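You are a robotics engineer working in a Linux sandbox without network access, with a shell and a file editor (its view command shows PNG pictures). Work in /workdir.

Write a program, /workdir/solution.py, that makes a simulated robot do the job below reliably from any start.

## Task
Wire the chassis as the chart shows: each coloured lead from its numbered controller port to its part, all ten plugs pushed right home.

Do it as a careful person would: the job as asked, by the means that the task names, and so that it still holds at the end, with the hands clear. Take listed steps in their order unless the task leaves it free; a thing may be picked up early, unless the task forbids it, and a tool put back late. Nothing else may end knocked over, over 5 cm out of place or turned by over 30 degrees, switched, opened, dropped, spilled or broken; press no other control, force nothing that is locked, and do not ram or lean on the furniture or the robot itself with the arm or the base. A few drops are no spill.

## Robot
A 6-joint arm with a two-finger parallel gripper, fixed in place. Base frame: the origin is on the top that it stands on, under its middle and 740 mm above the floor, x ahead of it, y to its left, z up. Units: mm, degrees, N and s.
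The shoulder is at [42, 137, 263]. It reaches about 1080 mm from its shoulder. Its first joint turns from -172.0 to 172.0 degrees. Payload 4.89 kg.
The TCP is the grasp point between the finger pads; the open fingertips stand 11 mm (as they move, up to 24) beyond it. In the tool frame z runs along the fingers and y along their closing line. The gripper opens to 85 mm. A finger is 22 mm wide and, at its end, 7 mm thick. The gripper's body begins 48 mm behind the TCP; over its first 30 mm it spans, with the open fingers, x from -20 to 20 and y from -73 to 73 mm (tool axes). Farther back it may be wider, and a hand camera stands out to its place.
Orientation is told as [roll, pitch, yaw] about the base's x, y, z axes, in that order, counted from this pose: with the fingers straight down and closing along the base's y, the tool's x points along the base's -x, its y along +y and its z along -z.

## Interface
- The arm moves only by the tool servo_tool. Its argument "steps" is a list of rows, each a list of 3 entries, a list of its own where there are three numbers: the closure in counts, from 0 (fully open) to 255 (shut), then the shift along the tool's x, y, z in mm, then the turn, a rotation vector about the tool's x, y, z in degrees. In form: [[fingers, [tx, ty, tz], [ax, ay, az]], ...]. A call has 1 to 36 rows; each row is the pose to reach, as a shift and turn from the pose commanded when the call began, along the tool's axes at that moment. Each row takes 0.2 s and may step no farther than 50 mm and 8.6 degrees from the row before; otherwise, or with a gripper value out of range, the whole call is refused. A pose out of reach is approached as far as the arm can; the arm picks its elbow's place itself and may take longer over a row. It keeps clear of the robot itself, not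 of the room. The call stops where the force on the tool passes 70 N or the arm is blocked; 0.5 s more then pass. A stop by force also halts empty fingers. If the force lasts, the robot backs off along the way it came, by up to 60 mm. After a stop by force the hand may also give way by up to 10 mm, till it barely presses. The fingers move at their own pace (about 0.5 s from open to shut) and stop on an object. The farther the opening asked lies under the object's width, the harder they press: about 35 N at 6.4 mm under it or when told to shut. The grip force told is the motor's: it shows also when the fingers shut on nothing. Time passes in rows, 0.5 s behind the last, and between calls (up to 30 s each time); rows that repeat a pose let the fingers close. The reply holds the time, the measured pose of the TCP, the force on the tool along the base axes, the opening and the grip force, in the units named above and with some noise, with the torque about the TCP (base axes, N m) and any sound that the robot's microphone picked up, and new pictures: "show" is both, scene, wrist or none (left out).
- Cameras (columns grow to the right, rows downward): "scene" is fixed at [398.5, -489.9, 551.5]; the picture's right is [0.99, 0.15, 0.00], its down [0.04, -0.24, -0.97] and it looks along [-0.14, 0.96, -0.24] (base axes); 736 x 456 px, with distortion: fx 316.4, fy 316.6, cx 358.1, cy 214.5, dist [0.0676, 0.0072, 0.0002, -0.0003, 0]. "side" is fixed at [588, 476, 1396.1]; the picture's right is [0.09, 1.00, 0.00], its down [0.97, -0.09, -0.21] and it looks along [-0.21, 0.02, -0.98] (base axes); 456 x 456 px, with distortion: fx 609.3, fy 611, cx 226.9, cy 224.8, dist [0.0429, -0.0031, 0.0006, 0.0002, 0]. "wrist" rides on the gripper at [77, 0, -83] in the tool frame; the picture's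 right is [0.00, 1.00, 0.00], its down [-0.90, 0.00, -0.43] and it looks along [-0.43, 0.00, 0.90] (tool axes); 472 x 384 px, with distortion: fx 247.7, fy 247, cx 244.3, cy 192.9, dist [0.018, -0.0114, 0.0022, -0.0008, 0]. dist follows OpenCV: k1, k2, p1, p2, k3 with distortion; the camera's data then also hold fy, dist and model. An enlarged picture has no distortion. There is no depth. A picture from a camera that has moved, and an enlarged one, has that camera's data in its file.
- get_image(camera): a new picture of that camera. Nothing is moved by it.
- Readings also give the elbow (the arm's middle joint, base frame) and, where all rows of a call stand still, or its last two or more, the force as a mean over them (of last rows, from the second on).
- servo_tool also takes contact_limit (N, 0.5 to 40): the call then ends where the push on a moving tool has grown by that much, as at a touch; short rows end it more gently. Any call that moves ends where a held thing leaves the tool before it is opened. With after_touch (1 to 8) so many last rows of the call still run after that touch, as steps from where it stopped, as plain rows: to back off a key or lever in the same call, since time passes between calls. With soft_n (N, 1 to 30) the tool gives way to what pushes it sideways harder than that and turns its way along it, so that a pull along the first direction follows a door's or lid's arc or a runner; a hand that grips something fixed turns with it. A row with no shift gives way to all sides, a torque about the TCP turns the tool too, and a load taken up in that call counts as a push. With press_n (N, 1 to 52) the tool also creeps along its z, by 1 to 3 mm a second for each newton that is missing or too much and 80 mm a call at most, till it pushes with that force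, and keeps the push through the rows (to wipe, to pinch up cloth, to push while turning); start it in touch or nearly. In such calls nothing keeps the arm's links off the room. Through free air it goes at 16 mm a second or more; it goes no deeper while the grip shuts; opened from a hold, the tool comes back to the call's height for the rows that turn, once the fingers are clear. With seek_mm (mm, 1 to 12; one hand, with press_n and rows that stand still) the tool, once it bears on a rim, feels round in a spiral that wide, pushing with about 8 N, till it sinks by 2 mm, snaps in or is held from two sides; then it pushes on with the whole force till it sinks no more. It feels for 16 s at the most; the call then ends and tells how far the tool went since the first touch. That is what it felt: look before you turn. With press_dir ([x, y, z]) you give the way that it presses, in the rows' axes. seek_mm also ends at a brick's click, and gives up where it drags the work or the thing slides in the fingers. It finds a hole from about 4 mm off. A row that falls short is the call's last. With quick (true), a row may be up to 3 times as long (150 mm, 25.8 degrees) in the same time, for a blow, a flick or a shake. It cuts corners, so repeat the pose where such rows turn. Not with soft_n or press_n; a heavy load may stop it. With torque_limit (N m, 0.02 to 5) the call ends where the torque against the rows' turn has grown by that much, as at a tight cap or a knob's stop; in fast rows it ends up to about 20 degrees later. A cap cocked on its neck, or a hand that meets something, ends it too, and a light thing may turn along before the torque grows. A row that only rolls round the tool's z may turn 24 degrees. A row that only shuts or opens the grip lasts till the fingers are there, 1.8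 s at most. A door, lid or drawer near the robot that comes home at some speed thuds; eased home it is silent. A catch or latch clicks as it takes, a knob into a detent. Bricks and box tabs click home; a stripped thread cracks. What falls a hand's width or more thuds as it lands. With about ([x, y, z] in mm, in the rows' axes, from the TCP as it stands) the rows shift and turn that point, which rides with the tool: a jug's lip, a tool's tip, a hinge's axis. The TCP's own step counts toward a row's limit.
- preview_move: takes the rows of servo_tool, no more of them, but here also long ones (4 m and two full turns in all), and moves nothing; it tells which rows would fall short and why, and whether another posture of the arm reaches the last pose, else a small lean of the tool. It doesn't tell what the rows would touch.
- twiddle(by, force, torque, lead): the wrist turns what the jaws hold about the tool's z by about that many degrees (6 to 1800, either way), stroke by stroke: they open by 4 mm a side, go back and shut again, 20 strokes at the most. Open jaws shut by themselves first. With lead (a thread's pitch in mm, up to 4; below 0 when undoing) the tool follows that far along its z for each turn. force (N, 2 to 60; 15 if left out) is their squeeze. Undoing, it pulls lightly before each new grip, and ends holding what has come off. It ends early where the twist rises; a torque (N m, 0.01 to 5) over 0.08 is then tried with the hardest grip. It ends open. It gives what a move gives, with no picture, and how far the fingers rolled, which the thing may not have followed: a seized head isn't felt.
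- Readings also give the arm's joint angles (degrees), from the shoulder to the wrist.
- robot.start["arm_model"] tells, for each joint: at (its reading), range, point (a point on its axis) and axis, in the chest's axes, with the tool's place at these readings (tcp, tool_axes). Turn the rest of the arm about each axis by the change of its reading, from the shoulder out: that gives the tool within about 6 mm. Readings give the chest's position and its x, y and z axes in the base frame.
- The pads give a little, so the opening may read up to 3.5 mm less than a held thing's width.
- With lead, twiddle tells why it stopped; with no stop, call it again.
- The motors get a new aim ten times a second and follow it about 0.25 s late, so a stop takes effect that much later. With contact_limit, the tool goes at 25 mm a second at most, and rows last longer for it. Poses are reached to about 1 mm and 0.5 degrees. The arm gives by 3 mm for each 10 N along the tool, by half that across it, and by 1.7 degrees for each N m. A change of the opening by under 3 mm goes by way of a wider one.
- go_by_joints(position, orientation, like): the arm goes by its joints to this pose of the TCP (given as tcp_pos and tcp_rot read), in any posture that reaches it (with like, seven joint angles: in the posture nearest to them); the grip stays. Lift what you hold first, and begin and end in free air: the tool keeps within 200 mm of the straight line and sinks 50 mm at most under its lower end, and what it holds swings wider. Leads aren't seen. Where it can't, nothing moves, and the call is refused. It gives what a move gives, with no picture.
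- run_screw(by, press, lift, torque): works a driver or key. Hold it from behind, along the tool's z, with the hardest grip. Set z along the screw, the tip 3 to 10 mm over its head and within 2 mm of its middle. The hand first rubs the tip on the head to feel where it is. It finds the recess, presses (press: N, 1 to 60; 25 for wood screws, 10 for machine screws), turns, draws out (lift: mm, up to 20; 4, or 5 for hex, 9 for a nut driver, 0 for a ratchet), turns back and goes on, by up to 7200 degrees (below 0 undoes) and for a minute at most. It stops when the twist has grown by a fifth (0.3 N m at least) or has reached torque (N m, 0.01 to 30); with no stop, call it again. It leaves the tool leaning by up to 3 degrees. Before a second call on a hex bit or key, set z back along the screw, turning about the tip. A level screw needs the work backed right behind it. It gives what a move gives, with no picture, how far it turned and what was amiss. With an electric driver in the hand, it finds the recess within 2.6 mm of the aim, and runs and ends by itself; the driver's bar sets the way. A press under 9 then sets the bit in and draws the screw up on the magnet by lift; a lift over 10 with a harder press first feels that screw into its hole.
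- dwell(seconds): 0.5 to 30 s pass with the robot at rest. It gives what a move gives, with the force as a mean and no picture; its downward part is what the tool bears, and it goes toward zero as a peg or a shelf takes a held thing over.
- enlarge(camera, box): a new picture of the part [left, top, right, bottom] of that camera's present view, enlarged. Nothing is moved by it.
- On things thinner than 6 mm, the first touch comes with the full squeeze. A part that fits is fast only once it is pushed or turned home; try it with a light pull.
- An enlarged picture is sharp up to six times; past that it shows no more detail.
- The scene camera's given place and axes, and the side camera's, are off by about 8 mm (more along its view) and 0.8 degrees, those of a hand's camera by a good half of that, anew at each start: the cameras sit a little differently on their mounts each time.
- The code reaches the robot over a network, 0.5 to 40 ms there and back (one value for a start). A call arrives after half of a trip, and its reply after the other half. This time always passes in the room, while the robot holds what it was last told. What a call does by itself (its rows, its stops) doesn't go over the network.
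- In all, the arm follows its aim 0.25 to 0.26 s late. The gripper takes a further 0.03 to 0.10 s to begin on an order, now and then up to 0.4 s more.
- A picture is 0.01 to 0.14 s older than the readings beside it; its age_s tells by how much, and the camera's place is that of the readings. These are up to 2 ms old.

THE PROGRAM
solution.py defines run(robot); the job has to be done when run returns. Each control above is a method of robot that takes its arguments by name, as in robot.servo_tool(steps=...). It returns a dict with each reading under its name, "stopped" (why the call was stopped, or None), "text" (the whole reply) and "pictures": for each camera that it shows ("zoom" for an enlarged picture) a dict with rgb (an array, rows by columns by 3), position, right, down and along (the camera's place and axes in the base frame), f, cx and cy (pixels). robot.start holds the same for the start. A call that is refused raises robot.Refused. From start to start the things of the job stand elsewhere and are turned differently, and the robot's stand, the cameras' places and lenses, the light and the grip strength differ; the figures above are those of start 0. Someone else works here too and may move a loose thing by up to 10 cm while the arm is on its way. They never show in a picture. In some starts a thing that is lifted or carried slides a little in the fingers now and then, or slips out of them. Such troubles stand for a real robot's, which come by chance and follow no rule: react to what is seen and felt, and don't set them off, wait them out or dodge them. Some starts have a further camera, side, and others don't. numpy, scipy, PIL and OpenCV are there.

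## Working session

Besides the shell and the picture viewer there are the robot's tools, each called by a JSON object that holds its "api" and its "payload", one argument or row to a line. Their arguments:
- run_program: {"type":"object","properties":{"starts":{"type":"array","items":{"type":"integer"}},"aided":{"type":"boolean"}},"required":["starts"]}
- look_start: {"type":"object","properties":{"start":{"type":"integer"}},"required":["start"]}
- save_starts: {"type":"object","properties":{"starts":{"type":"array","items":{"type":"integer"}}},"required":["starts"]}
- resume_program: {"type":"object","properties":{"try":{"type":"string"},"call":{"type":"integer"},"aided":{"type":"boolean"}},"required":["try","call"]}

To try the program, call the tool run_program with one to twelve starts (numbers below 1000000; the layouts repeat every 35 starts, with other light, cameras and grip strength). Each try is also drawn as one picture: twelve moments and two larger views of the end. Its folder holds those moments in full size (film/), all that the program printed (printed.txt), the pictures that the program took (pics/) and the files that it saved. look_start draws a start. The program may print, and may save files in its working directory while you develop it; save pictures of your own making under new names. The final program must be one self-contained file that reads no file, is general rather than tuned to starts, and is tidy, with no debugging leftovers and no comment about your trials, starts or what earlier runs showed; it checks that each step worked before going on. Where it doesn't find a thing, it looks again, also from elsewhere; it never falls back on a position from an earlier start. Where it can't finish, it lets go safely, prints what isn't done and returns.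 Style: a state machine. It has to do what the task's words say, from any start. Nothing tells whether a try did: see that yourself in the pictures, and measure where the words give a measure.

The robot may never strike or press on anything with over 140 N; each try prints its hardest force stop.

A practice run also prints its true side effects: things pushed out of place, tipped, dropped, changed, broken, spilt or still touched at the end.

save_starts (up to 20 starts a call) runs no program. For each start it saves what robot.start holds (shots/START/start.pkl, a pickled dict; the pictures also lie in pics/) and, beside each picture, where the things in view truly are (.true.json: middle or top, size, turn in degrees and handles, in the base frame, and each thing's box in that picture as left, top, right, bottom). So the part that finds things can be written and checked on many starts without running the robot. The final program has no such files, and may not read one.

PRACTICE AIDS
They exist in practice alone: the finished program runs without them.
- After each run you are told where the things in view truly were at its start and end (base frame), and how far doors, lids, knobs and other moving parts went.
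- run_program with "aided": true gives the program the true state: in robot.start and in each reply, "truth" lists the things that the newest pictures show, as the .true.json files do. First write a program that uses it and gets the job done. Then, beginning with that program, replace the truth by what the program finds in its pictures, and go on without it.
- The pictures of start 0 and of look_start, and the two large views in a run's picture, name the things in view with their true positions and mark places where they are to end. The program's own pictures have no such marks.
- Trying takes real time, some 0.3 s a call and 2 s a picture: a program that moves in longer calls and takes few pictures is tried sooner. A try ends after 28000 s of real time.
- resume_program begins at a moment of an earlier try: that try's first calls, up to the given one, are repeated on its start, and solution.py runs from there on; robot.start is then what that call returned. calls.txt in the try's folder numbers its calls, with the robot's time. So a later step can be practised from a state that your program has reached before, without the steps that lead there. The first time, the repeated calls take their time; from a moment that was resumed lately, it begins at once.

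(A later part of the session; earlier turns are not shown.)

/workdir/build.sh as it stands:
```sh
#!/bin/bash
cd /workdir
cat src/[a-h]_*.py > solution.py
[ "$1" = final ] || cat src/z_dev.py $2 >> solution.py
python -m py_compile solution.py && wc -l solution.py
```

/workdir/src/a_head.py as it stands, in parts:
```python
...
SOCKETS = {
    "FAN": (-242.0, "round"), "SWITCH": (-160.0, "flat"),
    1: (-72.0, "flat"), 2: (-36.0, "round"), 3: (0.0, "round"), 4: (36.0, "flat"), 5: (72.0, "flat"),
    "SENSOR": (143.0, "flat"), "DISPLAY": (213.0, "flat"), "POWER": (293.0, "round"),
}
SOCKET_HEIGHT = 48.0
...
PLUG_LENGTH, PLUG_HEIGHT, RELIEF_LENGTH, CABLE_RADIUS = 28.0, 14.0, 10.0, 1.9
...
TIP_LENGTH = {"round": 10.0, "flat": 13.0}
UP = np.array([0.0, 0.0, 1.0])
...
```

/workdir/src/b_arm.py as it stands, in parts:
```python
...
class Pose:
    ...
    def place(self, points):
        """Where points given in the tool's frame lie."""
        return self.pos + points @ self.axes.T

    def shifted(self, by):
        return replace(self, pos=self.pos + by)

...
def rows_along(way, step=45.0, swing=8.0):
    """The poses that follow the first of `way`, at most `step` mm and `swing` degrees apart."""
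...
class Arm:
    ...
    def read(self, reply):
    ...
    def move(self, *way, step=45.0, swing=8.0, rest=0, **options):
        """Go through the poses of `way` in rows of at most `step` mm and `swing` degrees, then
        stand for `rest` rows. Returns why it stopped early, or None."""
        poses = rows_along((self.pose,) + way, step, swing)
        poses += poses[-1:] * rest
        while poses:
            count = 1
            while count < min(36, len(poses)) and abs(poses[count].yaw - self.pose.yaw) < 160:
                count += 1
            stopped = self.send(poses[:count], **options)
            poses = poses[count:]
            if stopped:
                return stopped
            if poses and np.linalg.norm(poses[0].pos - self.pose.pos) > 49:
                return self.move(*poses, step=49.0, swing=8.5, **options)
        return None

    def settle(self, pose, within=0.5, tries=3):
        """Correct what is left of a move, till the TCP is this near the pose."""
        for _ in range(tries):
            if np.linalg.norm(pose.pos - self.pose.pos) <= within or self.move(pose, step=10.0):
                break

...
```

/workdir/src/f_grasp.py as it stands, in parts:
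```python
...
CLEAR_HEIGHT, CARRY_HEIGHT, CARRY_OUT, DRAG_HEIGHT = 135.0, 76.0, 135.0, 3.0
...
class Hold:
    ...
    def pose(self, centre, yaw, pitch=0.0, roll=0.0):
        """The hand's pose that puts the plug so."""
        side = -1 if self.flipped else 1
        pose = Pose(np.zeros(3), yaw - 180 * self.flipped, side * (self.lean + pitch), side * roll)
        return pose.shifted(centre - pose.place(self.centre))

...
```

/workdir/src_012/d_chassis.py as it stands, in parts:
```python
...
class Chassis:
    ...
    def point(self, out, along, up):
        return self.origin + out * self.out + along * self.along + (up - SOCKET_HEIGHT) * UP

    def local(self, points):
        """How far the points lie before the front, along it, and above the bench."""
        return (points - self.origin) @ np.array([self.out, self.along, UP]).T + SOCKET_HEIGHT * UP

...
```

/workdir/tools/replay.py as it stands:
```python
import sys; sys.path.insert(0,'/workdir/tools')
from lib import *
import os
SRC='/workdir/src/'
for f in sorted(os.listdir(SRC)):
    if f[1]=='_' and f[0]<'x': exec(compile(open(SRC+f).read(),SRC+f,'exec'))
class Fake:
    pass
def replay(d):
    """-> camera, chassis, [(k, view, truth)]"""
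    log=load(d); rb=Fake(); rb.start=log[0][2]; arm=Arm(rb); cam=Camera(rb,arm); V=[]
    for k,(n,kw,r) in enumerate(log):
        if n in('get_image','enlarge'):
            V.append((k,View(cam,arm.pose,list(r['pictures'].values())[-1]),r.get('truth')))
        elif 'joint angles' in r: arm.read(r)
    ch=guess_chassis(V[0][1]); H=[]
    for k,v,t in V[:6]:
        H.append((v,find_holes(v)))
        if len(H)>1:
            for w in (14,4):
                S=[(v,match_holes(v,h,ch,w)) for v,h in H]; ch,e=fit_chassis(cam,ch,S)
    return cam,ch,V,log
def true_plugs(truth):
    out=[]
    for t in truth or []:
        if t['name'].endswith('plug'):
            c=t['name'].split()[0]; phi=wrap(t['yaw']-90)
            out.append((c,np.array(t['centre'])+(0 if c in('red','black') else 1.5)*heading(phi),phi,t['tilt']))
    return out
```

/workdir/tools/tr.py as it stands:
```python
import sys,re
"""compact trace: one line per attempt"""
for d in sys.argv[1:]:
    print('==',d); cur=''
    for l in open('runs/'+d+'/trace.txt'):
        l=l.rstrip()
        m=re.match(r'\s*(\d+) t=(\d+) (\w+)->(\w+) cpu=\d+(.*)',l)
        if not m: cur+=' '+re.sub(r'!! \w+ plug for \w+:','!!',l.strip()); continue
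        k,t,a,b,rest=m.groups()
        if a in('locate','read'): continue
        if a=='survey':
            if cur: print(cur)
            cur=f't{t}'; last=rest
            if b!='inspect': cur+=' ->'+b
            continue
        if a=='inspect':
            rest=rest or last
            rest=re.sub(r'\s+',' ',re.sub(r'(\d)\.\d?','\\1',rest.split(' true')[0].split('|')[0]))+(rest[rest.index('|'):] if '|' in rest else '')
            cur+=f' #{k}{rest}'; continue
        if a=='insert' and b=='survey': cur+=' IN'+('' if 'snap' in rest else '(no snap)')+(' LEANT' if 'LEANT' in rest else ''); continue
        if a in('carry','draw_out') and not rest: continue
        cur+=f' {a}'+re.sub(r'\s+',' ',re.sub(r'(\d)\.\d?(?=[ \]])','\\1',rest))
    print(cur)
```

{"api": "run_program", "payload": {
  "starts": [0,1,13,17,28,30],
  "aided": true
}}

```text
start 0: the program ran to its end; ended at 964 s after 618 calls; force stops 0; side effects: none; picture: runs/013_start0/film.png
truly, at the start (base frame, mm): yellow lead middle [416.0, 686.0, 3.0]; yellow plug middle [329.0, 658.0, 7.0], turned 85.0 degrees; yellow plug middle [334.0, 728.0, 7.0], turned 85.0 degrees; black lead middle [445.0, 373.0, 3.0]; black plug middle [329.0, 375.0, 7.0], turned 61.0 degrees; black plug middle [383.0, 471.0, 7.0], turned 61.0 degrees; red lead middle [386.0, 528.0, 3.0]; red plug middle [278.0, 460.0, 7.0], turned 92.0 degrees; red plug middle [272.0, 620.0, 7.0], turned 92.0 degrees; white lead middle [427.0, 197.0, 3.0]; white plug middle [349.0, 145.0, 7.0], turned 102.0 degrees; white plug middle [333.0, 213.0, 7.0], turned 102.0 degrees; blue lead middle [383.0, 866.0, 3.0]; blue plug middle [298.0, 805.0, 7.0], turned 103.0 degrees; blue plug middle [281.0,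 884.0, 7.0], turned 103.0 degrees
truly, at the end (base frame, mm): yellow lead middle [310.0, 384.0, 39.0]; yellow plug middle [227.0, 338.0, 48.0], turned 90.0 degrees; yellow plug middle [227.0, 426.0, 49.0], turned 90.0 degrees; black lead middle [319.0, 359.0, 32.0]; black plug middle [228.0, 256.0, 48.0], turned 90.0 degrees; black plug middle [229.0, 462.0, 49.0], turned 89.0 degrees; red lead middle [314.0, 633.0, 24.0]; red plug middle [228.0, 498.0, 47.0], turned 90.0 degrees; red plug middle [228.0, 790.0, 49.0], turned 88.0 degrees; white lead middle [312.0, 588.0, 40.0]; white plug middle [227.0, 534.0, 49.0], turned 90.0 degrees; white plug middle [226.0, 641.0, 49.0], turned 90.0 degrees; blue lead middle [314.0, 640.0, 26.0]; blue plug middle [227.0, 570.0, 48.0], turned 91.0 degrees; blue plug middle [226.0, 711.0, 49.0], turned 89.0 degrees
3 setbacks; ['     !! Not done: the plugs of FAN, 2, 3'] 1615 s

start 1: the program ran to its end; ended at 1757 s after 1152 calls; force stops 0; side effects: none; picture: runs/013_start1/film.png
truly, at the start (base frame, mm): yellow lead middle [408.0, 715.0, 3.0]; yellow plug middle [338.0, 664.0, 7.0], turned 111.0 degrees; yellow plug middle [313.0, 730.0, 7.0], turned 111.0 degrees; black lead middle [457.0, 310.0, 5.0]; black plug middle [345.0, 300.0, 7.0], turned 65.0 degrees; black plug middle [384.0, 402.0, 7.0], turned 68.0 degrees; red lead middle [377.0, 483.0, 3.0]; red plug middle [241.0, 433.0, 7.0], turned 72.0 degrees; red plug middle [292.0, 585.0, 7.0], turned 72.0 degrees; white lead middle [434.0, 219.0, 4.0]; white plug middle [344.0, 183.0, 7.0], turned 90.0 degrees; white plug middle [350.0, 245.0, 8.0], turned 99.0 degrees; blue lead middle [476.0, 795.0, 3.0]; blue plug middle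 [382.0, 751.0, 7.0], turned 93.0 degrees; blue plug middle [379.0, 831.0, 7.0], turned 93.0 degrees
truly, at the end (base frame, mm): yellow lead middle [307.0, 368.0, 30.0]; yellow plug middle [227.0, 338.0, 48.0], turned 90.0 degrees; yellow plug middle [227.0, 425.0, 48.0], turned 87.0 degrees; black lead middle [315.0, 368.0, 25.0]; black plug middle [229.0, 256.0, 49.0], turned 91.0 degrees; black plug middle [228.0, 462.0, 47.0], turned 90.0 degrees; red lead middle [316.0, 643.0, 22.0]; red plug middle [229.0, 498.0, 48.0], turned 90.0 degrees; red plug middle [229.0, 791.0, 49.0], turned 89.0 degrees; white lead middle [276.0, 523.0, 42.0]; white plug middle [275.0, 455.0, 61.0], turned -108.0 degrees; white plug middle [227.0, 640.0, 48.0], turned 87.0 degrees; blue lead middle [318.0, 641.0, 35.0]; blue plug middle [227.0, 570.0, 48.0], turned 91.0 degrees; blue plug middle [227.0, 711.0, 49.0], turned 90.0 degrees
21 setbacks; ['     !! Not done: the plugs of 2, 4'] 3216 s

start 13: the program ran to its end; ended at 1136 s after 732 calls; force stops 0; side effects: none; picture: runs/013_start13/film.png
truly, at the start (base frame, mm): yellow lead middle [371.0, 596.0, 3.0]; yellow plug middle [284.0, 565.0, 7.0], turned 87.0 degrees; yellow plug middle [287.0, 635.0, 7.0], turned 87.0 degrees; black lead middle [394.0, 344.0, 3.0]; black plug middle [311.0, 263.0, 7.0], turned 106.0 degrees; black plug middle [281.0, 369.0, 7.0], turned 106.0 degrees; red lead middle [399.0, 527.0, 4.0]; red plug middle [290.0, 440.0, 7.0], turned 93.0 degrees; red plug middle [282.0, 600.0, 7.0], turned 93.0 degrees; white lead middle [421.0, 193.0, 3.0]; white plug middle [337.0, 151.0, 7.0], turned 95.0 degrees; white plug middle [331.0, 221.0, 7.0], turned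 95.0 degrees; blue lead middle [397.0, 807.0, 3.0]; blue plug middle [310.0, 750.0, 7.0], turned 100.0 degrees; blue plug middle [295.0, 829.0, 7.0], turned 100.0 degrees; wiring chart middle [-22.0, 455.0, 133.0], turned 91.0 degrees
truly, at the end (base frame, mm): yellow lead middle [274.0, 427.0, 41.0]; yellow plug middle [228.0, 339.0, 48.0], turned 93.0 degrees; yellow plug middle [228.0, 427.0, 48.0], turned 93.0 degrees; black lead middle [318.0, 358.0, 23.0]; black plug middle [230.0, 256.0, 48.0], turned 91.0 degrees; black plug middle [231.0, 461.0, 47.0], turned 87.0 degrees; red lead middle [295.0, 618.0, 35.0]; red plug middle [229.0, 498.0, 49.0], turned 133.0 degrees; red plug middle [230.0, 790.0, 48.0], turned -93.0 degrees; white lead middle [309.0, 588.0, 27.0]; white plug middle [228.0, 534.0, 48.0], turned 89.0 degrees; white plug middle [228.0, 641.0, 48.0], turned 90.0 degrees; blue lead middle [316.0, 641.0, 26.0]; blue plug middle [228.0, 570.0, 48.0], turned 91.0 degrees; blue plug middle [228.0, 711.0, 48.0], turned 89.0 degrees
7 setbacks; ['     !! Not done: the plugs of FAN, 2'] 2077 s

start 17: the program ran to its end; ended at 1094 s after 673 calls; force stops 0; side effects: none; picture: runs/013_start17/film.png
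truly, at the start (base frame, mm): yellow lead middle [345.0, 730.0, 3.0]; yellow plug middle [290.0, 657.0, 7.0], turned 121.0 degrees; yellow plug middle [254.0, 716.0, 7.0], turned 121.0 degrees; black lead middle [350.0, 347.0, 4.0]; black plug middle [256.0, 283.0, 7.0], turned 97.0 degrees; black plug middle [243.0, 392.0, 7.0], turned 97.0 degrees; red lead middle [388.0, 540.0, 3.0]; red plug middle [301.0, 431.0, 7.0], turned 106.0 degrees; red plug middle [256.0, 585.0, 7.0], turned 106.0 degrees; white lead middle [435.0, 287.0, 3.0]; white plug middle [359.0, 230.0, 7.0], turned 105.0 degrees; white plug middle [341.0, 298.0, 7.0], turned 105.0 degrees; blue lead middle [381.0, 823.0, 3.0]; blue plug middle [283.0, 787.0, 7.0], turned 88.0 degrees; blue plug middle [286.0, 867.0, 7.0], turned 88.0 degrees; wiring chart middle [-33.0, 529.0, 133.0], turned 93.0 degrees
truly, at the end (base frame, mm): yellow lead middle [311.0, 383.0, 37.0]; yellow plug middle [228.0, 338.0, 48.0], turned 92.0 degrees; yellow plug middle [228.0, 426.0, 49.0], turned 90.0 degrees; black lead middle [264.0, 404.0, 46.0]; black plug middle [230.0, 463.0, 47.0], turned 93.0 degrees; black plug middle [230.0, 257.0, 48.0], turned 95.0 degrees; red lead middle [311.0, 638.0, 15.0]; red plug middle [230.0, 497.0, 46.0], turned 88.0 degrees; red plug middle [229.0, 791.0, 49.0], turned 90.0 degrees; white lead middle [292.0, 561.0, 25.0]; white plug middle [228.0, 533.0, 49.0], turned 86.0 degrees; white plug middle [228.0, 640.0, 48.0], turned 87.0 degrees; blue lead middle [318.0, 641.0, 33.0]; blue plug middle [228.0, 570.0, 49.0], turned 91.0 degrees; blue plug middle [227.0, 711.0, 48.0], turned 90.0 degrees
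0 setbacks; ['     !! Not done: the plugs of FAN, 3'] 2169 s

start 28: the program ran to its end; ended at 48 s after 31 calls; force stops 0; side effects: none; picture: runs/013_start28/film.png
truly, at the start (base frame, mm): yellow lead middle [417.0, 626.0, 3.0]; yellow plug middle [328.0, 648.0, 7.0], turned 54.0 degrees; yellow plug middle [369.0, 705.0, 7.0], turned 54.0 degrees; black lead middle [359.0, 280.0, 4.0]; black plug middle [257.0, 223.0, 7.0], turned 92.0 degrees; black plug middle [258.0, 329.0, 8.0], turned 95.0 degrees; red lead middle [392.0, 410.0, 5.0]; red plug middle [261.0, 376.0, 7.0], turned 70.0 degrees; red plug middle [312.0, 524.0, 7.0], turned 70.0 degrees; white lead middle [409.0, 185.0, 4.0]; white plug middle [316.0, 169.0, 7.0], turned 78.0 degrees; white plug middle [331.0, 237.0, 7.0], turned 77.0 degrees; blue lead middle [369.0, 759.0, 3.0]; blue plug middle [260.0, 742.0, 7.0], turned 68.0 degrees; blue plug middle [290.0, 816.0, 7.0], turned 68.0 degrees; wiring chart middle [-43.0, 581.0, 133.0], turned 86.0 degrees
truly, at the end (base frame, mm): yellow lead middle [417.0, 626.0, 3.0]; yellow plug middle [328.0, 648.0, 7.0], turned 54.0 degrees; yellow plug middle [369.0, 705.0, 7.0], turned 54.0 degrees; black lead middle [359.0, 280.0, 4.0]; black plug middle [257.0, 223.0, 7.0], turned 92.0 degrees; black plug middle [258.0, 329.0, 8.0], turned 95.0 degrees; red lead middle [392.0, 410.0, 5.0]; red plug middle [261.0, 376.0, 7.0], turned 70.0 degrees; red plug middle [312.0, 524.0, 7.0], turned 70.0 degrees; white lead middle [409.0, 185.0, 4.0]; white plug middle [316.0, 169.0, 7.0], turned 78.0 degrees; white plug middle [331.0, 237.0, 7.0], turned 77.0 degrees; blue lead middle [369.0, 759.0, 3.0]; blue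 plug middle [260.0, 742.0, 7.0], turned 68.0 degrees; blue plug middle [290.0, 816.0, 7.0], turned 68.0 degrees
            ~~~~~~~~~~~~~~~~~~~~~^^^^^^^^^^^^^^^^^^^^^^^^^^^^^^^^^^^^
  File "solution.py", line 1483, in call
    r = getattr(self._r, name)(**kw)
    return self._answer()
           ~~~~~~~~~~~~^^
Refused: row 1 steps farther than a row can; nothing moved

-1 setbacks; [] 65 s

start 30: the program ran to its end; ended at 1439 s after 974 calls; force stops 0; side effects: none; picture: runs/013_start30/film.png
truly, at the start (base frame, mm): yellow lead middle [382.0, 674.0, 3.0]; yellow plug middle [297.0, 638.0, 7.0], turned 91.0 degrees; yellow plug middle [296.0, 708.0, 7.0], turned 91.0 degrees; black lead middle [388.0, 355.0, 4.0]; black plug middle [292.0, 291.0, 7.0], turned 96.0 degrees; black plug middle [281.0, 400.0, 7.0], turned 96.0 degrees; red lead middle [393.0, 365.0, 3.0]; red plug middle [255.0, 346.0, 7.0], turned 63.0 degrees; red plug middle [329.0, 488.0, 7.0], turned 63.0 degrees; white lead middle [369.0, 132.0, 3.0]; white plug middle [275.0, 123.0, 7.0], turned 74.0 degrees; white plug middle [295.0, 190.0, 7.0], turned 74.0 degrees; blue lead middle [353.0, 892.0, 3.0]; blue plug middle [271.0, 829.0, 7.0], turned 105.0 degrees; blue plug middle [250.0, 906.0, 7.0], turned 105.0 degrees; wiring chart middle [-44.0, 535.0, 133.0], turned 87.0 degrees
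truly, at the end (base frame, mm): yellow lead middle [312.0, 382.0, 41.0]; yellow plug middle [228.0, 338.0, 49.0], turned 91.0 degrees; yellow plug middle [228.0, 426.0, 49.0], turned 90.0 degrees; black lead middle [320.0, 359.0, 33.0]; black plug middle [230.0, 256.0, 49.0], turned 90.0 degrees; black plug middle [230.0, 462.0, 49.0], turned 90.0 degrees; red lead middle [318.0, 644.0, 27.0]; red plug middle [229.0, 498.0, 49.0], turned 90.0 degrees; red plug middle [229.0, 791.0, 49.0], turned 89.0 degrees; white lead middle [312.0, 587.0, 37.0]; white plug middle [228.0, 534.0, 49.0], turned 90.0 degrees; white plug middle [228.0, 641.0, 48.0], turned 89.0 degrees; blue lead middle [319.0, 640.0, 38.0]; blue plug middle [228.0, 570.0, 49.0], turned 90.0 degrees; blue plug middle [228.0, 711.0, 49.0], turned 89.0 degrees
19 setbacks; ['     !! Not done: the plugs of 3, POWER'] 2453 s
```

```bash
cd /workdir && python tools/tr.py 013_start0 013_start13 013_start17 | sed 's/gap //g' | cut -c1-250; tail -22 runs/013_start28/trace.txt | grep -E "line|Ref" | cut -c1-100
```

```text
== 013_start0
t30 #23 FAN black [329 374 6] y-29 p0 r-0| flip=0 roll=0 (15, 1.8, 0, 0) open=21 free=1 esc=0 take w=14.1 IN
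t81 #52 SWITCH yellow [330 658 6] y-5 p1 r-0| flip=0 roll=0 (15, 1.8, 0, 0) open=24 free=1 esc=0 take w=16.9 IN
t145 #80 3 red [278 459 6] y2 p0 r1| flip=0 roll=0 (15, 1.8, 0, 0) open=21 free=1 esc=0 take w=13.7 IN
t194 #109 1 yellow [366 512 6] y-90 p-0 r-0| flip=0 roll=0 (15, 1.8, 0, 0) open=24 free=1 esc=0 take w=16.8 IN
t245 #136 2 black [334 481 7] y-70 p-1 r-9| flip=0 roll=0 (8, 1.8, -24, 0) open=23 free=1 esc=38 take w=13.9 IN
t306 #168 5 blue [300 806 6] y12 p-0 r1| flip=0 roll=0 (15, 1.8, 0, 0) open=24 free=1 esc=0 take w=16.9 IN
t367 #197 DISPLAY blue [333 780 6] y-71 p0 r-0| flip=0 roll=0 (15, 1.8, 0, 0) open=24 free=1 esc=0 take w=17.3 IN
t421 #224 POWER red [272 616 6] y-8 p0 r-0| flip=0 roll=0 (15, 1.8, 0, 0) open=21 free=1 esc=0 take w=14.0 IN
t483 #253 SENSOR white [335 213 6] y12 p-0 r1| flip=1 roll=0 (15, 1.8, 0, 0) open=24 free=1 esc=0 take w=16.8 IN
t558 #282 4 white [388 471 6] y95 p-0 r0| flip=1 roll=0 (15, 1.8, 0, 0) open=24 free=1 esc=0 take w=17.1 IN
t605 ->check FAN=None SWITCH=0.25 1=0.0 2=None 3=0.25 4=0.25 5=0.25 SENSOR=0.25 DISPLAY=0.25 POWER=None check
t651 !! not there at a close look #348 FAN black [520 16 6] y55 p0 r0
t678 !! not there at a close look #370 FAN black [517 17 6] y58 p0 r0
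t705 !! not there at a close look #392 FAN black [518 18 6] y56 p0 r0
t733 ->check FAN=None SWITCH=0.25 1=0.0 2=None 3=None 4=0.0 5=0.0 SENSOR=0.0 DISPLAY=0.5 POWER=0.25 check
t782 ->check FAN=None SWITCH=0.0 1=0.0 2=None 3=None 4=0.25 5=0.25 SENSOR=0.25 DISPLAY=0.5 POWER=0.75 check
t832 ->check FAN=None SWITCH=0.0 1=0.0 2=None 3=None 4=0.0 5=0.0 SENSOR=0.0 DISPLAY=0.5 POWER=0.25 check
t882 ->check FAN=None SWITCH=0.25 1=-0.25 2=None 3=0.25 4=0.0 5=0.25 SENSOR=0.0 DISPLAY=0.5 POWER=None check
t932 ->check FAN=None SWITCH=0.25 1=0.0 2=None 3=None 4=0.25 5=0.0 SENSOR=0.0 DISPLAY=0.5 POWER=0.0 check !! Not done: the plugs of FAN, 2, 3 finish
== 013_start13
t29 #23 FAN black [310 263 6] y15 p0 r2| flip=1 roll=0 (15, 1.8, 0, 0) open=21 free=1 esc=0 take w=14.0 IN
t83 #51 2 black [279 367 6] y2 p0 r91| flip=0 roll=0 (15, 1.8, 0, 0) open=21 free=1 esc=0 take w=13.9 IN
t134 #79 SWITCH yellow [285 565 6] y-3 p-0 r1| flip=0 roll=0 (15, 1.8, 0, 0) open=24 free=1 esc=0 take w=17.3 IN
t192 #108 1 yellow [324 557 6] y-75 p-0 r-0| flip=0 roll=0 (8, 1.8, -12, 0) open=24 free=1 esc=38 take w=16.7 IN
t249 #138 SENSOR white [332 221 6] y5 p-1 r0| flip=0 roll=0 (8, 1.8, 0, 0) open=24 free=1 esc=0 take w=16.9 IN
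t320 #168 4 white [424 447 6] y121 p1 r-0| flip=1 roll=0 (15, 1.8, -12, 0) open=24 free=1 esc=0 take w=17.4 IN
t381 #200 5 blue [311 751 6] y10 p1 r0| flip=0 roll=0 (15, 1.8, 0, 0) open=24 free=1 esc=0 take w=16.7 IN
t437 #227 DISPLAY blue [317 777 6] y-65 p0 r-1| flip=0 roll=0 (15, 1.8, 0, 0) open=24 free=1 esc=0 take w=17.2 IN
t486 #254 POWER red [265 469 6] y-41 p-1 r0| flip=0 roll=0 (35, 4.8, 24, 0) open=21 free=0 esc=54 !! the fingers met something take w=27 [264 8: F [300 438 41]]
t516 #273 POWER red [264 470 7 ] y-35 p-1 r90| flip=0 roll=0 (35, 1.8, 0, 0) open=21 free=0 esc=38 take w=14.0 draw_out [288 8: F [321 470 97]]
t551 #298 POWER red [314 487 6] y-69 p-0 r89| flip=0 roll=0 (8, 1.8, -12, 0) open=21 free=1 esc=12 take w=14.0 IN
t615 #328 3 red [277 469 9] y-25 p-11 r-0| flip=0 roll=0 (15, 4.8, -22, 22) open=21 free=0 esc=72 take w=14.0 !! it caught on something draw_out [345 8: F [327 481 33]]
t657 #355 3 red [305 472 8] y-22 p-6 r91| flip=0 roll=0 (35, 1.8, 36, 0) open=21 free=1 esc=72 !! the fingers shut to 3.1 mm take w=20.1
t692 #378 3 red [350 465 21] y-218 p81 r-14| flip=0 roll=0 ('by cable',) open=14 free=0 esc=75 take w=2.9 !! it caught on something draw_out [389 9: F [378 485 70]]
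t727 #399 3 red [355 419 15] y142 p-38 r77| flip=1 roll=0 (8, 1.8, 0, 0) open=23 free=1 esc=24 take w=14.7 IN
t773 ->check FAN=None SWITCH=0.0 1=0.75 2=None 3=0.5 4=0.5 5=0.25 SENSOR=0.5 DISPLAY=0.5 POWER=0.5 check
t818 !! not there at a close look #466 FAN black [528 32 6] y56 p0 r0
t846 !! not there at a close look #488 FAN black [526 29 6] y56 p0 r0
t876 !! not there at a close look #510 FAN black [526 31 6] y56 p0 r0
t904 ->check FAN=None SWITCH=0.0 1=0.75 2=None 3=None 4=0.75 5=0.5 SENSOR=0.25 DISPLAY=0.25 POWER=0.5 check
t954 ->check FAN=None SWITCH=0.0 1=0.5 2=None 3=None 4=0.75 5=0.25 SENSOR=0.25 DISPLAY=0.5 POWER=0.5 check
t1007 ->check FAN=None SWITCH=0.25 1=1.0 2=None 3=0.25 4=0.75 5=0.25 SENSOR=0.25 DISPLAY=0.5 POWER=0.25 check
t1055 ->check FAN=None SWITCH=0.0 1=0.75 2=None 3=0.25 4=0.5 5=0.25 SENSOR=0.25 DISPLAY=0.25 POWER=0.5 check
t1106 ->check FAN=None SWITCH=0.25 1=0.75 2=None 3=0.25 4=0.5 5=0.5 SENSOR=0.25 DISPLAY=0.25 POWER=0.5 check !! Not done: the plugs of FAN, 2 finish
== 013_start17
t30 #23 SWITCH yellow [291 657 6] y31 p0 r0| flip=0 roll=0 (15, 1.8, 0, 0) open=24 free=1 esc=0 take w=17.1 IN
t92 #52 SENSOR white [341 298 6] y15 p0 r0| flip=0 roll=0 (15, 1.8, 0, 0) open=24 free=1 esc=0 take w=17 [62 4: F [349 301 29]] IN
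t176 #89 4 white [367 405 8] y99 p-0 r90| flip=1 roll=0 (8, 1.8, -12, 0) open=21 free=0 esc=38 take w=17.2
t236 #123 4 white [329 400 7] y97 p-1 r-2| flip=1 roll=0 (-8, 1.8, -12, 0) open=24 free=0 esc=38 take w=17.4
t299 #157 4 white [295 394 7] y91 p-5 r0| flip=1 roll=0 (-25, 1.8, -12, 0) open=24 free=0 esc=54 take w=17.5
t340 #180 FAN black [246 425 8] y40 p-5 r4| flip=1 roll=0 (35, 1.8, 0, 0) open=22 free=1 esc=0 take w=14.2 IN
t404 #209 3 red [264 468 6] y-2 p1 r-0| flip=0 roll=0 (15, 1.8, 0, 0) open=21 free=1 esc=0 take w=14.2 IN
t455 #237 POWER red [256 582 6] y9 p1 r-0| flip=0 roll=0 (8, 1.8, 0, 0) open=21 free=1 esc=0 take w=13.9 IN
t523 #273 2 black [301 417 8] y36 p-7 r1| flip=1 roll=0 (25, 1.8, 0, 14) open=21 free=1 esc=24 take w=14.1 IN
t587 #308 5 blue [285 786 6] y-2 p0 r0| flip=0 roll=0 (15, 1.8, 12, 0) open=24 free=1 esc=38 take w=17.0 IN
t652 #340 DISPLAY blue [331 781 6] y-70 p0 r-0| flip=0 roll=0 (15, 1.8, 0, 0) open=24 free=1 esc=0 take w=17.0 IN
t704 #367 4 white [279 427 12] y67 p-20 r14| flip=1 roll=-13 (15, 1.8, 0, -14) open=26 free=1 esc=12 take w=16.8 IN
t766 #400 1 yellow [300 540 9] y-71 p-14 r1| flip=0 roll=0 (15, 1.8, -12, 0) open=24 free=1 esc=0 take w=17.3 IN
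t813 ->check FAN=None SWITCH=-0.25 1=0.5 2=None 3=None 4=0.0 5=0.0 SENSOR=-0.25 DISPLAY=0.0 POWER=None check
t865 ->check FAN=None SWITCH=-0.25 1=0.25 2=None 3=None 4=0.0 5=0.25 SENSOR=-0.25 DISPLAY=0.0 POWER=0.5 check
t914 ->check FAN=None SWITCH=-0.25 1=0.5 2=0.25 3=None 4=0.0 5=0.0 SENSOR=-0.25 DISPLAY=0.25 POWER=0.5 check
t963 ->check FAN=None SWITCH=-0.25 1=0.25 2=None 3=None 4=0.0 5=0.0 SENSOR=-0.25 DISPLAY=0.0 POWER=0.75 check
t1012 ->check FAN=None SWITCH=-0.25 1=0.75 2=0.0 3=None 4=-0.25 5=0.25 SENSOR=-0.25 DISPLAY=0.0 POWER=0.25 check
t1062 ->check FAN=None SWITCH=-0.25 1=0.5 2=0.0 3=None 4=-0.25 5=0.0 SENSOR=-0.25 DISPLAY=-0.25 POWER=0.5 check !! Not done: the plugs of FAN, 3 finish
  File "solution.py", line 1493, in g
  File "solution.py", line 1328, in take
  File "solution.py", line 1160, in travel
  File "solution.py", line 203, in move
  File "solution.py", line 192, in send
  File "solution.py", line 1483, in call
Refused: row 1 steps farther than a row can; nothing moved
```

```bash
cd /workdir && python tools/tr.py 013_start1 013_start30 | sed 's/gap //g; s/roll=0 //; s/flip=/f/; s/open=/o/; s/free=/F/; s/esc=/e/' | grep -v "check FAN=" | cut -c1-230
```

```text
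== 013_start1
t30 #23 SENSOR white [351 245 7] y8 p-3 r-0| f0 (8, 1.8, 0, 0) o24 F1 e0 take w=16.8 IN
t92 #51 4 white [417 424 7] y115 p-0 r-1| f1 (-25, 1.8, -12, 0) o24 F0 e38 take w=17.2
t148 #85 4 white [383 406 8] y114 p0 r8| f1 (-25, 1.8, -24, 0) o25 F0 e38 take w=17.3
t202 #115 4 white [347 399 8] y107 p-1 r-17| f1 (-8, 1.8, -12, 0) o27 F0 e38 take w=16.9
t260 !! not there at a close look #148 FAN black [272 405 7 ] y58 p0 r0
t295 !! not there at a close look #168 FAN black [525 29 7 ] y-125 p0 r0
t332 #190 FAN black [264 400 7 ] y34 p1 r0| f1 (15, 1.8, 0, 0) o21 F1 e12 !! the fingers shut to 19.0 mm take w=24.1
t393 #221 2 black [264 400 7] y37 p3 r92| f1 (15, 1.8, 0, 0) o21 F1 e0 !! the fingers shut to 19.3 mm take w=24.7
t453 #252 2 black [288 423 9] y-140 p-6 r15| f0 (-25, 4.8, 12, 0) o24 F0 e38 !! the fingers shut to 15.5 mm take w=20 [264 thud [296 427 36]]
t506 #281 SWITCH yellow [339 665 6] y20 p0 r-1| f0 (15, 1.8, 0, 0) o24 F1 e0 take w=17.1 IN
t566 #308 3 red [241 442 7 ] y1 p1 r-0| f0 (15, 1.8, 0, 0) o21 F1 e0 take w=14.2 IN
t615 #335 POWER red [286 580 6] y-37 p0 r-1| f0 (15, 1.8, 0, 0) o21 F1 e0 take w=14.2 IN
t673 #364 2 black [296 461 7] y37 p0 r4| f1 (15, 1.8, -12, 0) o22 F1 e12 take w=13.9 IN
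t734 #398 1 yellow [311 555 8] y-65 p-7 r1| f0 (15, 1.8, -12, 0) o24 F1 e24 take w=16.8 IN
t808 #438 5 blue [383 751 6] y2 p0 r1| f0 (15, 1.8, 0, 0) o24 F1 e0 take w=17.1 IN
t881 #475 DISPLAY blue [367 782 6] y-84 p-0 r-0| f0 (15, 1.8, 0, 0) o24 F1 e0 take w=17.3 IN
t956 #509 FAN black [280 395 7 ] y-7 p-0 r-1| f0 (35, 1.8, 0, 0) o21 F1 e24 take w=14.0 IN
t1024 #547 4 white [271 457 49] y-119 p7 r-18| f0 roll=-13 (-25, 4.8, 0, 0) o29 F0 e38 take w=13.8 !! it caught on something draw_out [558 4: F [284 447 77]]
t1074 !! not there at a close look #578 4 white [392 629 7 ] y137 p0 r0
t1100 !! not there at a close look #600 4 white [495 533 7 ] y-51 p0 r0
t1127 !! not there at a close look #622 4 white [398 413 7 ] y102 p0 r0
t1153 !! not there at a close look #644 4 white [448 310 7 ] y24 p0 r0
t1180 !! not there at a close look #666 4 white [446 741 7 ] y-99 p0 r0
t1207 !! not there at a close look #688 4 white [489 170 7 ] y-87 p0 r0
t1236 !! not there at a close look #710 4 white [451 527 7 ] y-141 p0 r0
t1263 !! not there at a close look #732 4 white [495 533 7 ] y-55 p0 r0
t1290 !! not there at a close look #754 4 white [396 625 7 ] y149 p0 r0
t1361 !! not there at a close look #818 2 black [529 32 7 ] y-126 p0 r0
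t1389 !! not there at a close look #840 2 black [529 31 7 ] y-130 p0 r0
t1419 !! not there at a close look #862 2 black [527 29 7 ] y-125 p0 r0
t1448 !! not there at a close look #884 2 black [541 253 7 ] y67 p0 r0
t1475 !! not there at a close look #906 2 black [523 24 7 ] y56 p0 r0
t1504 !! not there at a close look #928 4 white [434 420 7 ] y-97 p0 r0
== 013_start30
t29 #23 FAN black [292 290 7 ] y5 p-1 r3| f0 (15, 1.8, 0, 0) o22 F1 e0 take w=14.3 IN
t75 #52 2 black [279 397 6] y-11 p0 r-1| f0 (15, 1.8, 0, 0) o21 F1 e0 take w=14.0 IN
t125 #81 SWITCH yellow [298 637 6] y1 p0 r-1| f0 (15, 1.8, 0, 0) o24 F1 e0 take w=17.6 IN
t185 #110 1 yellow [365 510 7] y-83 p-3 r2| f0 (15, 1.8, 0, 0) o24 F1 e0 take w=17.0 IN
t237 #139 POWER red [329 488 6] y-27 p0 r-1| f0 (15, 1.8, 0, 0) o21 F1 e0 take w=14.2 IN
t298 #168 3 red [302 457 6] y62 p-0 r1| f1 (15, 1.8, 0, 0) o21 F1 e38 take w=14.1 IN
t359 #199 SENSOR white [296 189 6] y-16 p-0 r-0| f0 (15, 1.8, 0, 0) o24 F1 e0 take w=17.2 IN
t432 #229 4 white [378 467 9] y89 p0 r-44| f1 (15, 1.8, 0, 0) o27 F1 e0 take w=17.3 IN
t490 #259 5 blue [272 829 6] y14 p-0 r2| f0 (15, 1.8, 0, 0) o24 F1 e0 take w=17.2 IN
t551 #288 DISPLAY blue [333 781 6] y-71 p-0 r-1| f0 (8, 1.8, -12, 0) o24 F1 e24 take w=17.4 IN
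t652 !! not there at a close look #358 2 black [518 51 6] y40 p0 r0
t683 !! not there at a close look #380 2 black [519 18 6] y55 p0 r0
t716 !! not there at a close look #402 4 white [487 543 6] y-92 p0 r0
t744 !! not there at a close look #424 4 white [400 630 6] y136 p0 r0
t771 !! not there at a close look #446 2 black [510 638 6] y-85 p0 r0
t802 !! not there at a close look #468 4 white [399 421 6] y87 p0 r0
t829 !! not there at a close look #490 2 black [510 862 6] y-80 p0 r0
t856 !! not there at a close look #510 4 white [484 317 6] y-68 p0 r0
t883 !! not there at a close look #532 2 black [510 866 6] y-85 p0 r0
t911 !! not there at a close look #552 4 white [489 174 6] y80 p0 r0
t940 !! not there at a close look #574 2 black [524 204 6] y72 p0 r0
t970 !! not there at a close look #596 4 white [402 627 6] y137 p0 r0
t996 !! not there at a close look #618 2 black [509 479 6] y92 p0 r0
t1025 !! not there at a close look #640 2 black [517 52 6] y41 p0 r0
t1057 !! not there at a close look #662 2 black [509 416 6] y-85 p0 r0
t1084 !! not there at a close look #684 2 black [520 13 6] y57 p0 r0
t1116 !! not there at a close look #706 2 black [510 640 6] y-83 p0 r0
t1148 !! not there at a close look #728 2 black [525 207 6] y71 p0 r0
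t1178 !! not there at a close look #750 2 black [511 414 6] y-76 p0 r0
```

```bash
cd /workdir && python tools/insp.py 013_start1:{51,85,115,148,190,252,398,509,547} 013_start17:{89,123,157}
```

```text
013_start1:51 white [418. 425.   7.] 115 0 -1 ((-25, 1.8, -12, 0), False, array([-31., -22.,   0.]), 24) 1.9 2.5s
013_start1:85 white [384. 407.   8.] 114 0 8 ((-25, 1.8, -12, 0), False, array([-37.,  -9.,   0.]), 25) 0.9 2.2s
013_start1:115 white [347. 399.   9.] 107 -1 -17 ((-8, 1.8, -12, 0), False, array([-38.,  -4.,   0.]), 27) 1.3 2.5s
013_start1:190 black [264. 400.   7.] 34 1 0 ((15, 1.8, 0, 0), True, array([  1., -12.,   0.]), 21) 0.8 1.7s
013_start1:252 black [288. 423.   9.] -139 -6 95 ((-8, 4.8, 12, 0), False, array([ -6., -38.,   0.]), 22) 0.7 0.9s
013_start1:398 yellow [312. 555.   8.] -65 -7 1 ((15, 1.8, -12, 0), True, array([-24.,   2.,   0.]), 24) 0.9 2.1s
013_start1:509 black [281. 396.   7.] -7 0 -1 ((35, 1.8, 0, 0), True, array([ 16., -18.,   0.]), 21) 0.7 1.5s
013_start1:547 white [272. 458.  49.] -119 7 -18 ((-25, 4.8, 0, 0), False, array([  8., -37.,   0.]), 29) 1.0 0.8s
013_start17:89 white [368. 406.   8.] 99 0 90 ((8, 1.8, -12, 0), False, array([-36., -13.,   0.]), 21) 2.0 2.3s
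013_start17:123 white [330. 400.   7.] 97 -1 -2 ((-8, 1.8, -12, 0), False, array([-36., -11.,   0.]), 24) 0.9 1.9s
013_start17:157 white [295. 395.   8.] 91 -5 0 ((-25, 1.8, -12, 0), False, array([34., 42.,  0.]), 24) 0.9 1.7s
```

View /workdir/view/m.png

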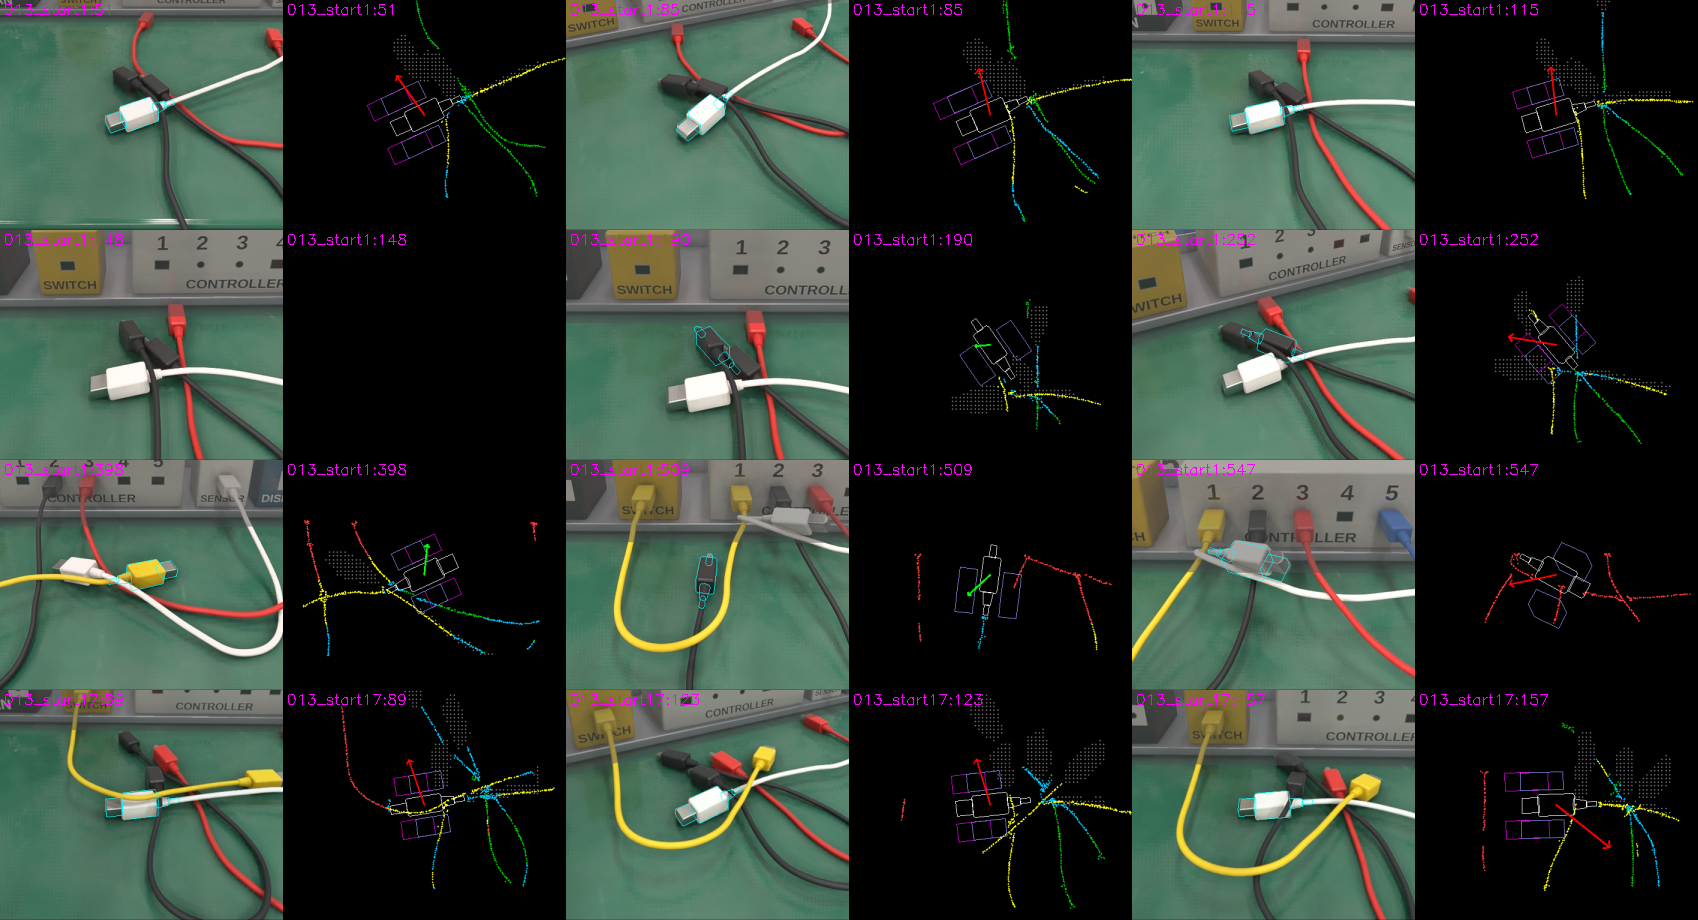

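```bash
cd /workdir && python - <<'EOF'
s=open('src/b_arm.py').read()
a=s.index("            if poses and np.linalg.norm(poses[0].pos"); b=s.index("    def settle")
s=s[:a]+'''            if poses:
                bridge = rows_along((self.pose, poses[0]), 49.0, 8.4)
                if len(bridge) > 3:
                    return "the arm fell behind"
                poses[:1] = bridge
        return None

'''+s[b:]
open('src/b_arm.py','w').write(s)
EOF
cat > src/exp3.py <<'EOF'
import os,random
H=random.Random(int(_time.time()*1000)+os.getpid()).choice([150])
H=%H%
def carry_way(hold, start, chassis, socket, kind):
    _, along, up = chassis.local(start.place(hold.centre))
    goal, near = SOCKETS[socket][0], PLUG_LENGTH / 2 + TIP_LENGTH[kind]
    way = [start.shifted(max(H - up, 0) * UP), hold.pose(chassis.point(100, goal, H), chassis.yaw)]
    return way + [hold.pose(chassis.point(near + gap, goal, height), chassis.yaw)
                  for gap, height in ((24, CARRY_HEIGHT), (14, SOCKET_HEIGHT + 2), (5, SOCKET_HEIGHT))]
def next_socket(wiring, partners, loose, filled, chassis, tries):
    for n in ('SENSOR','SWITCH'):
        if n not in filled and tries[n]<3 and n in loose: return n
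    raise SystemError('done')
EOF
sed 's/%H%/170/' src/exp3.py > /tmp/e.py; ./build.sh x /tmp/e.py
```

```text
1544 solution.py
```

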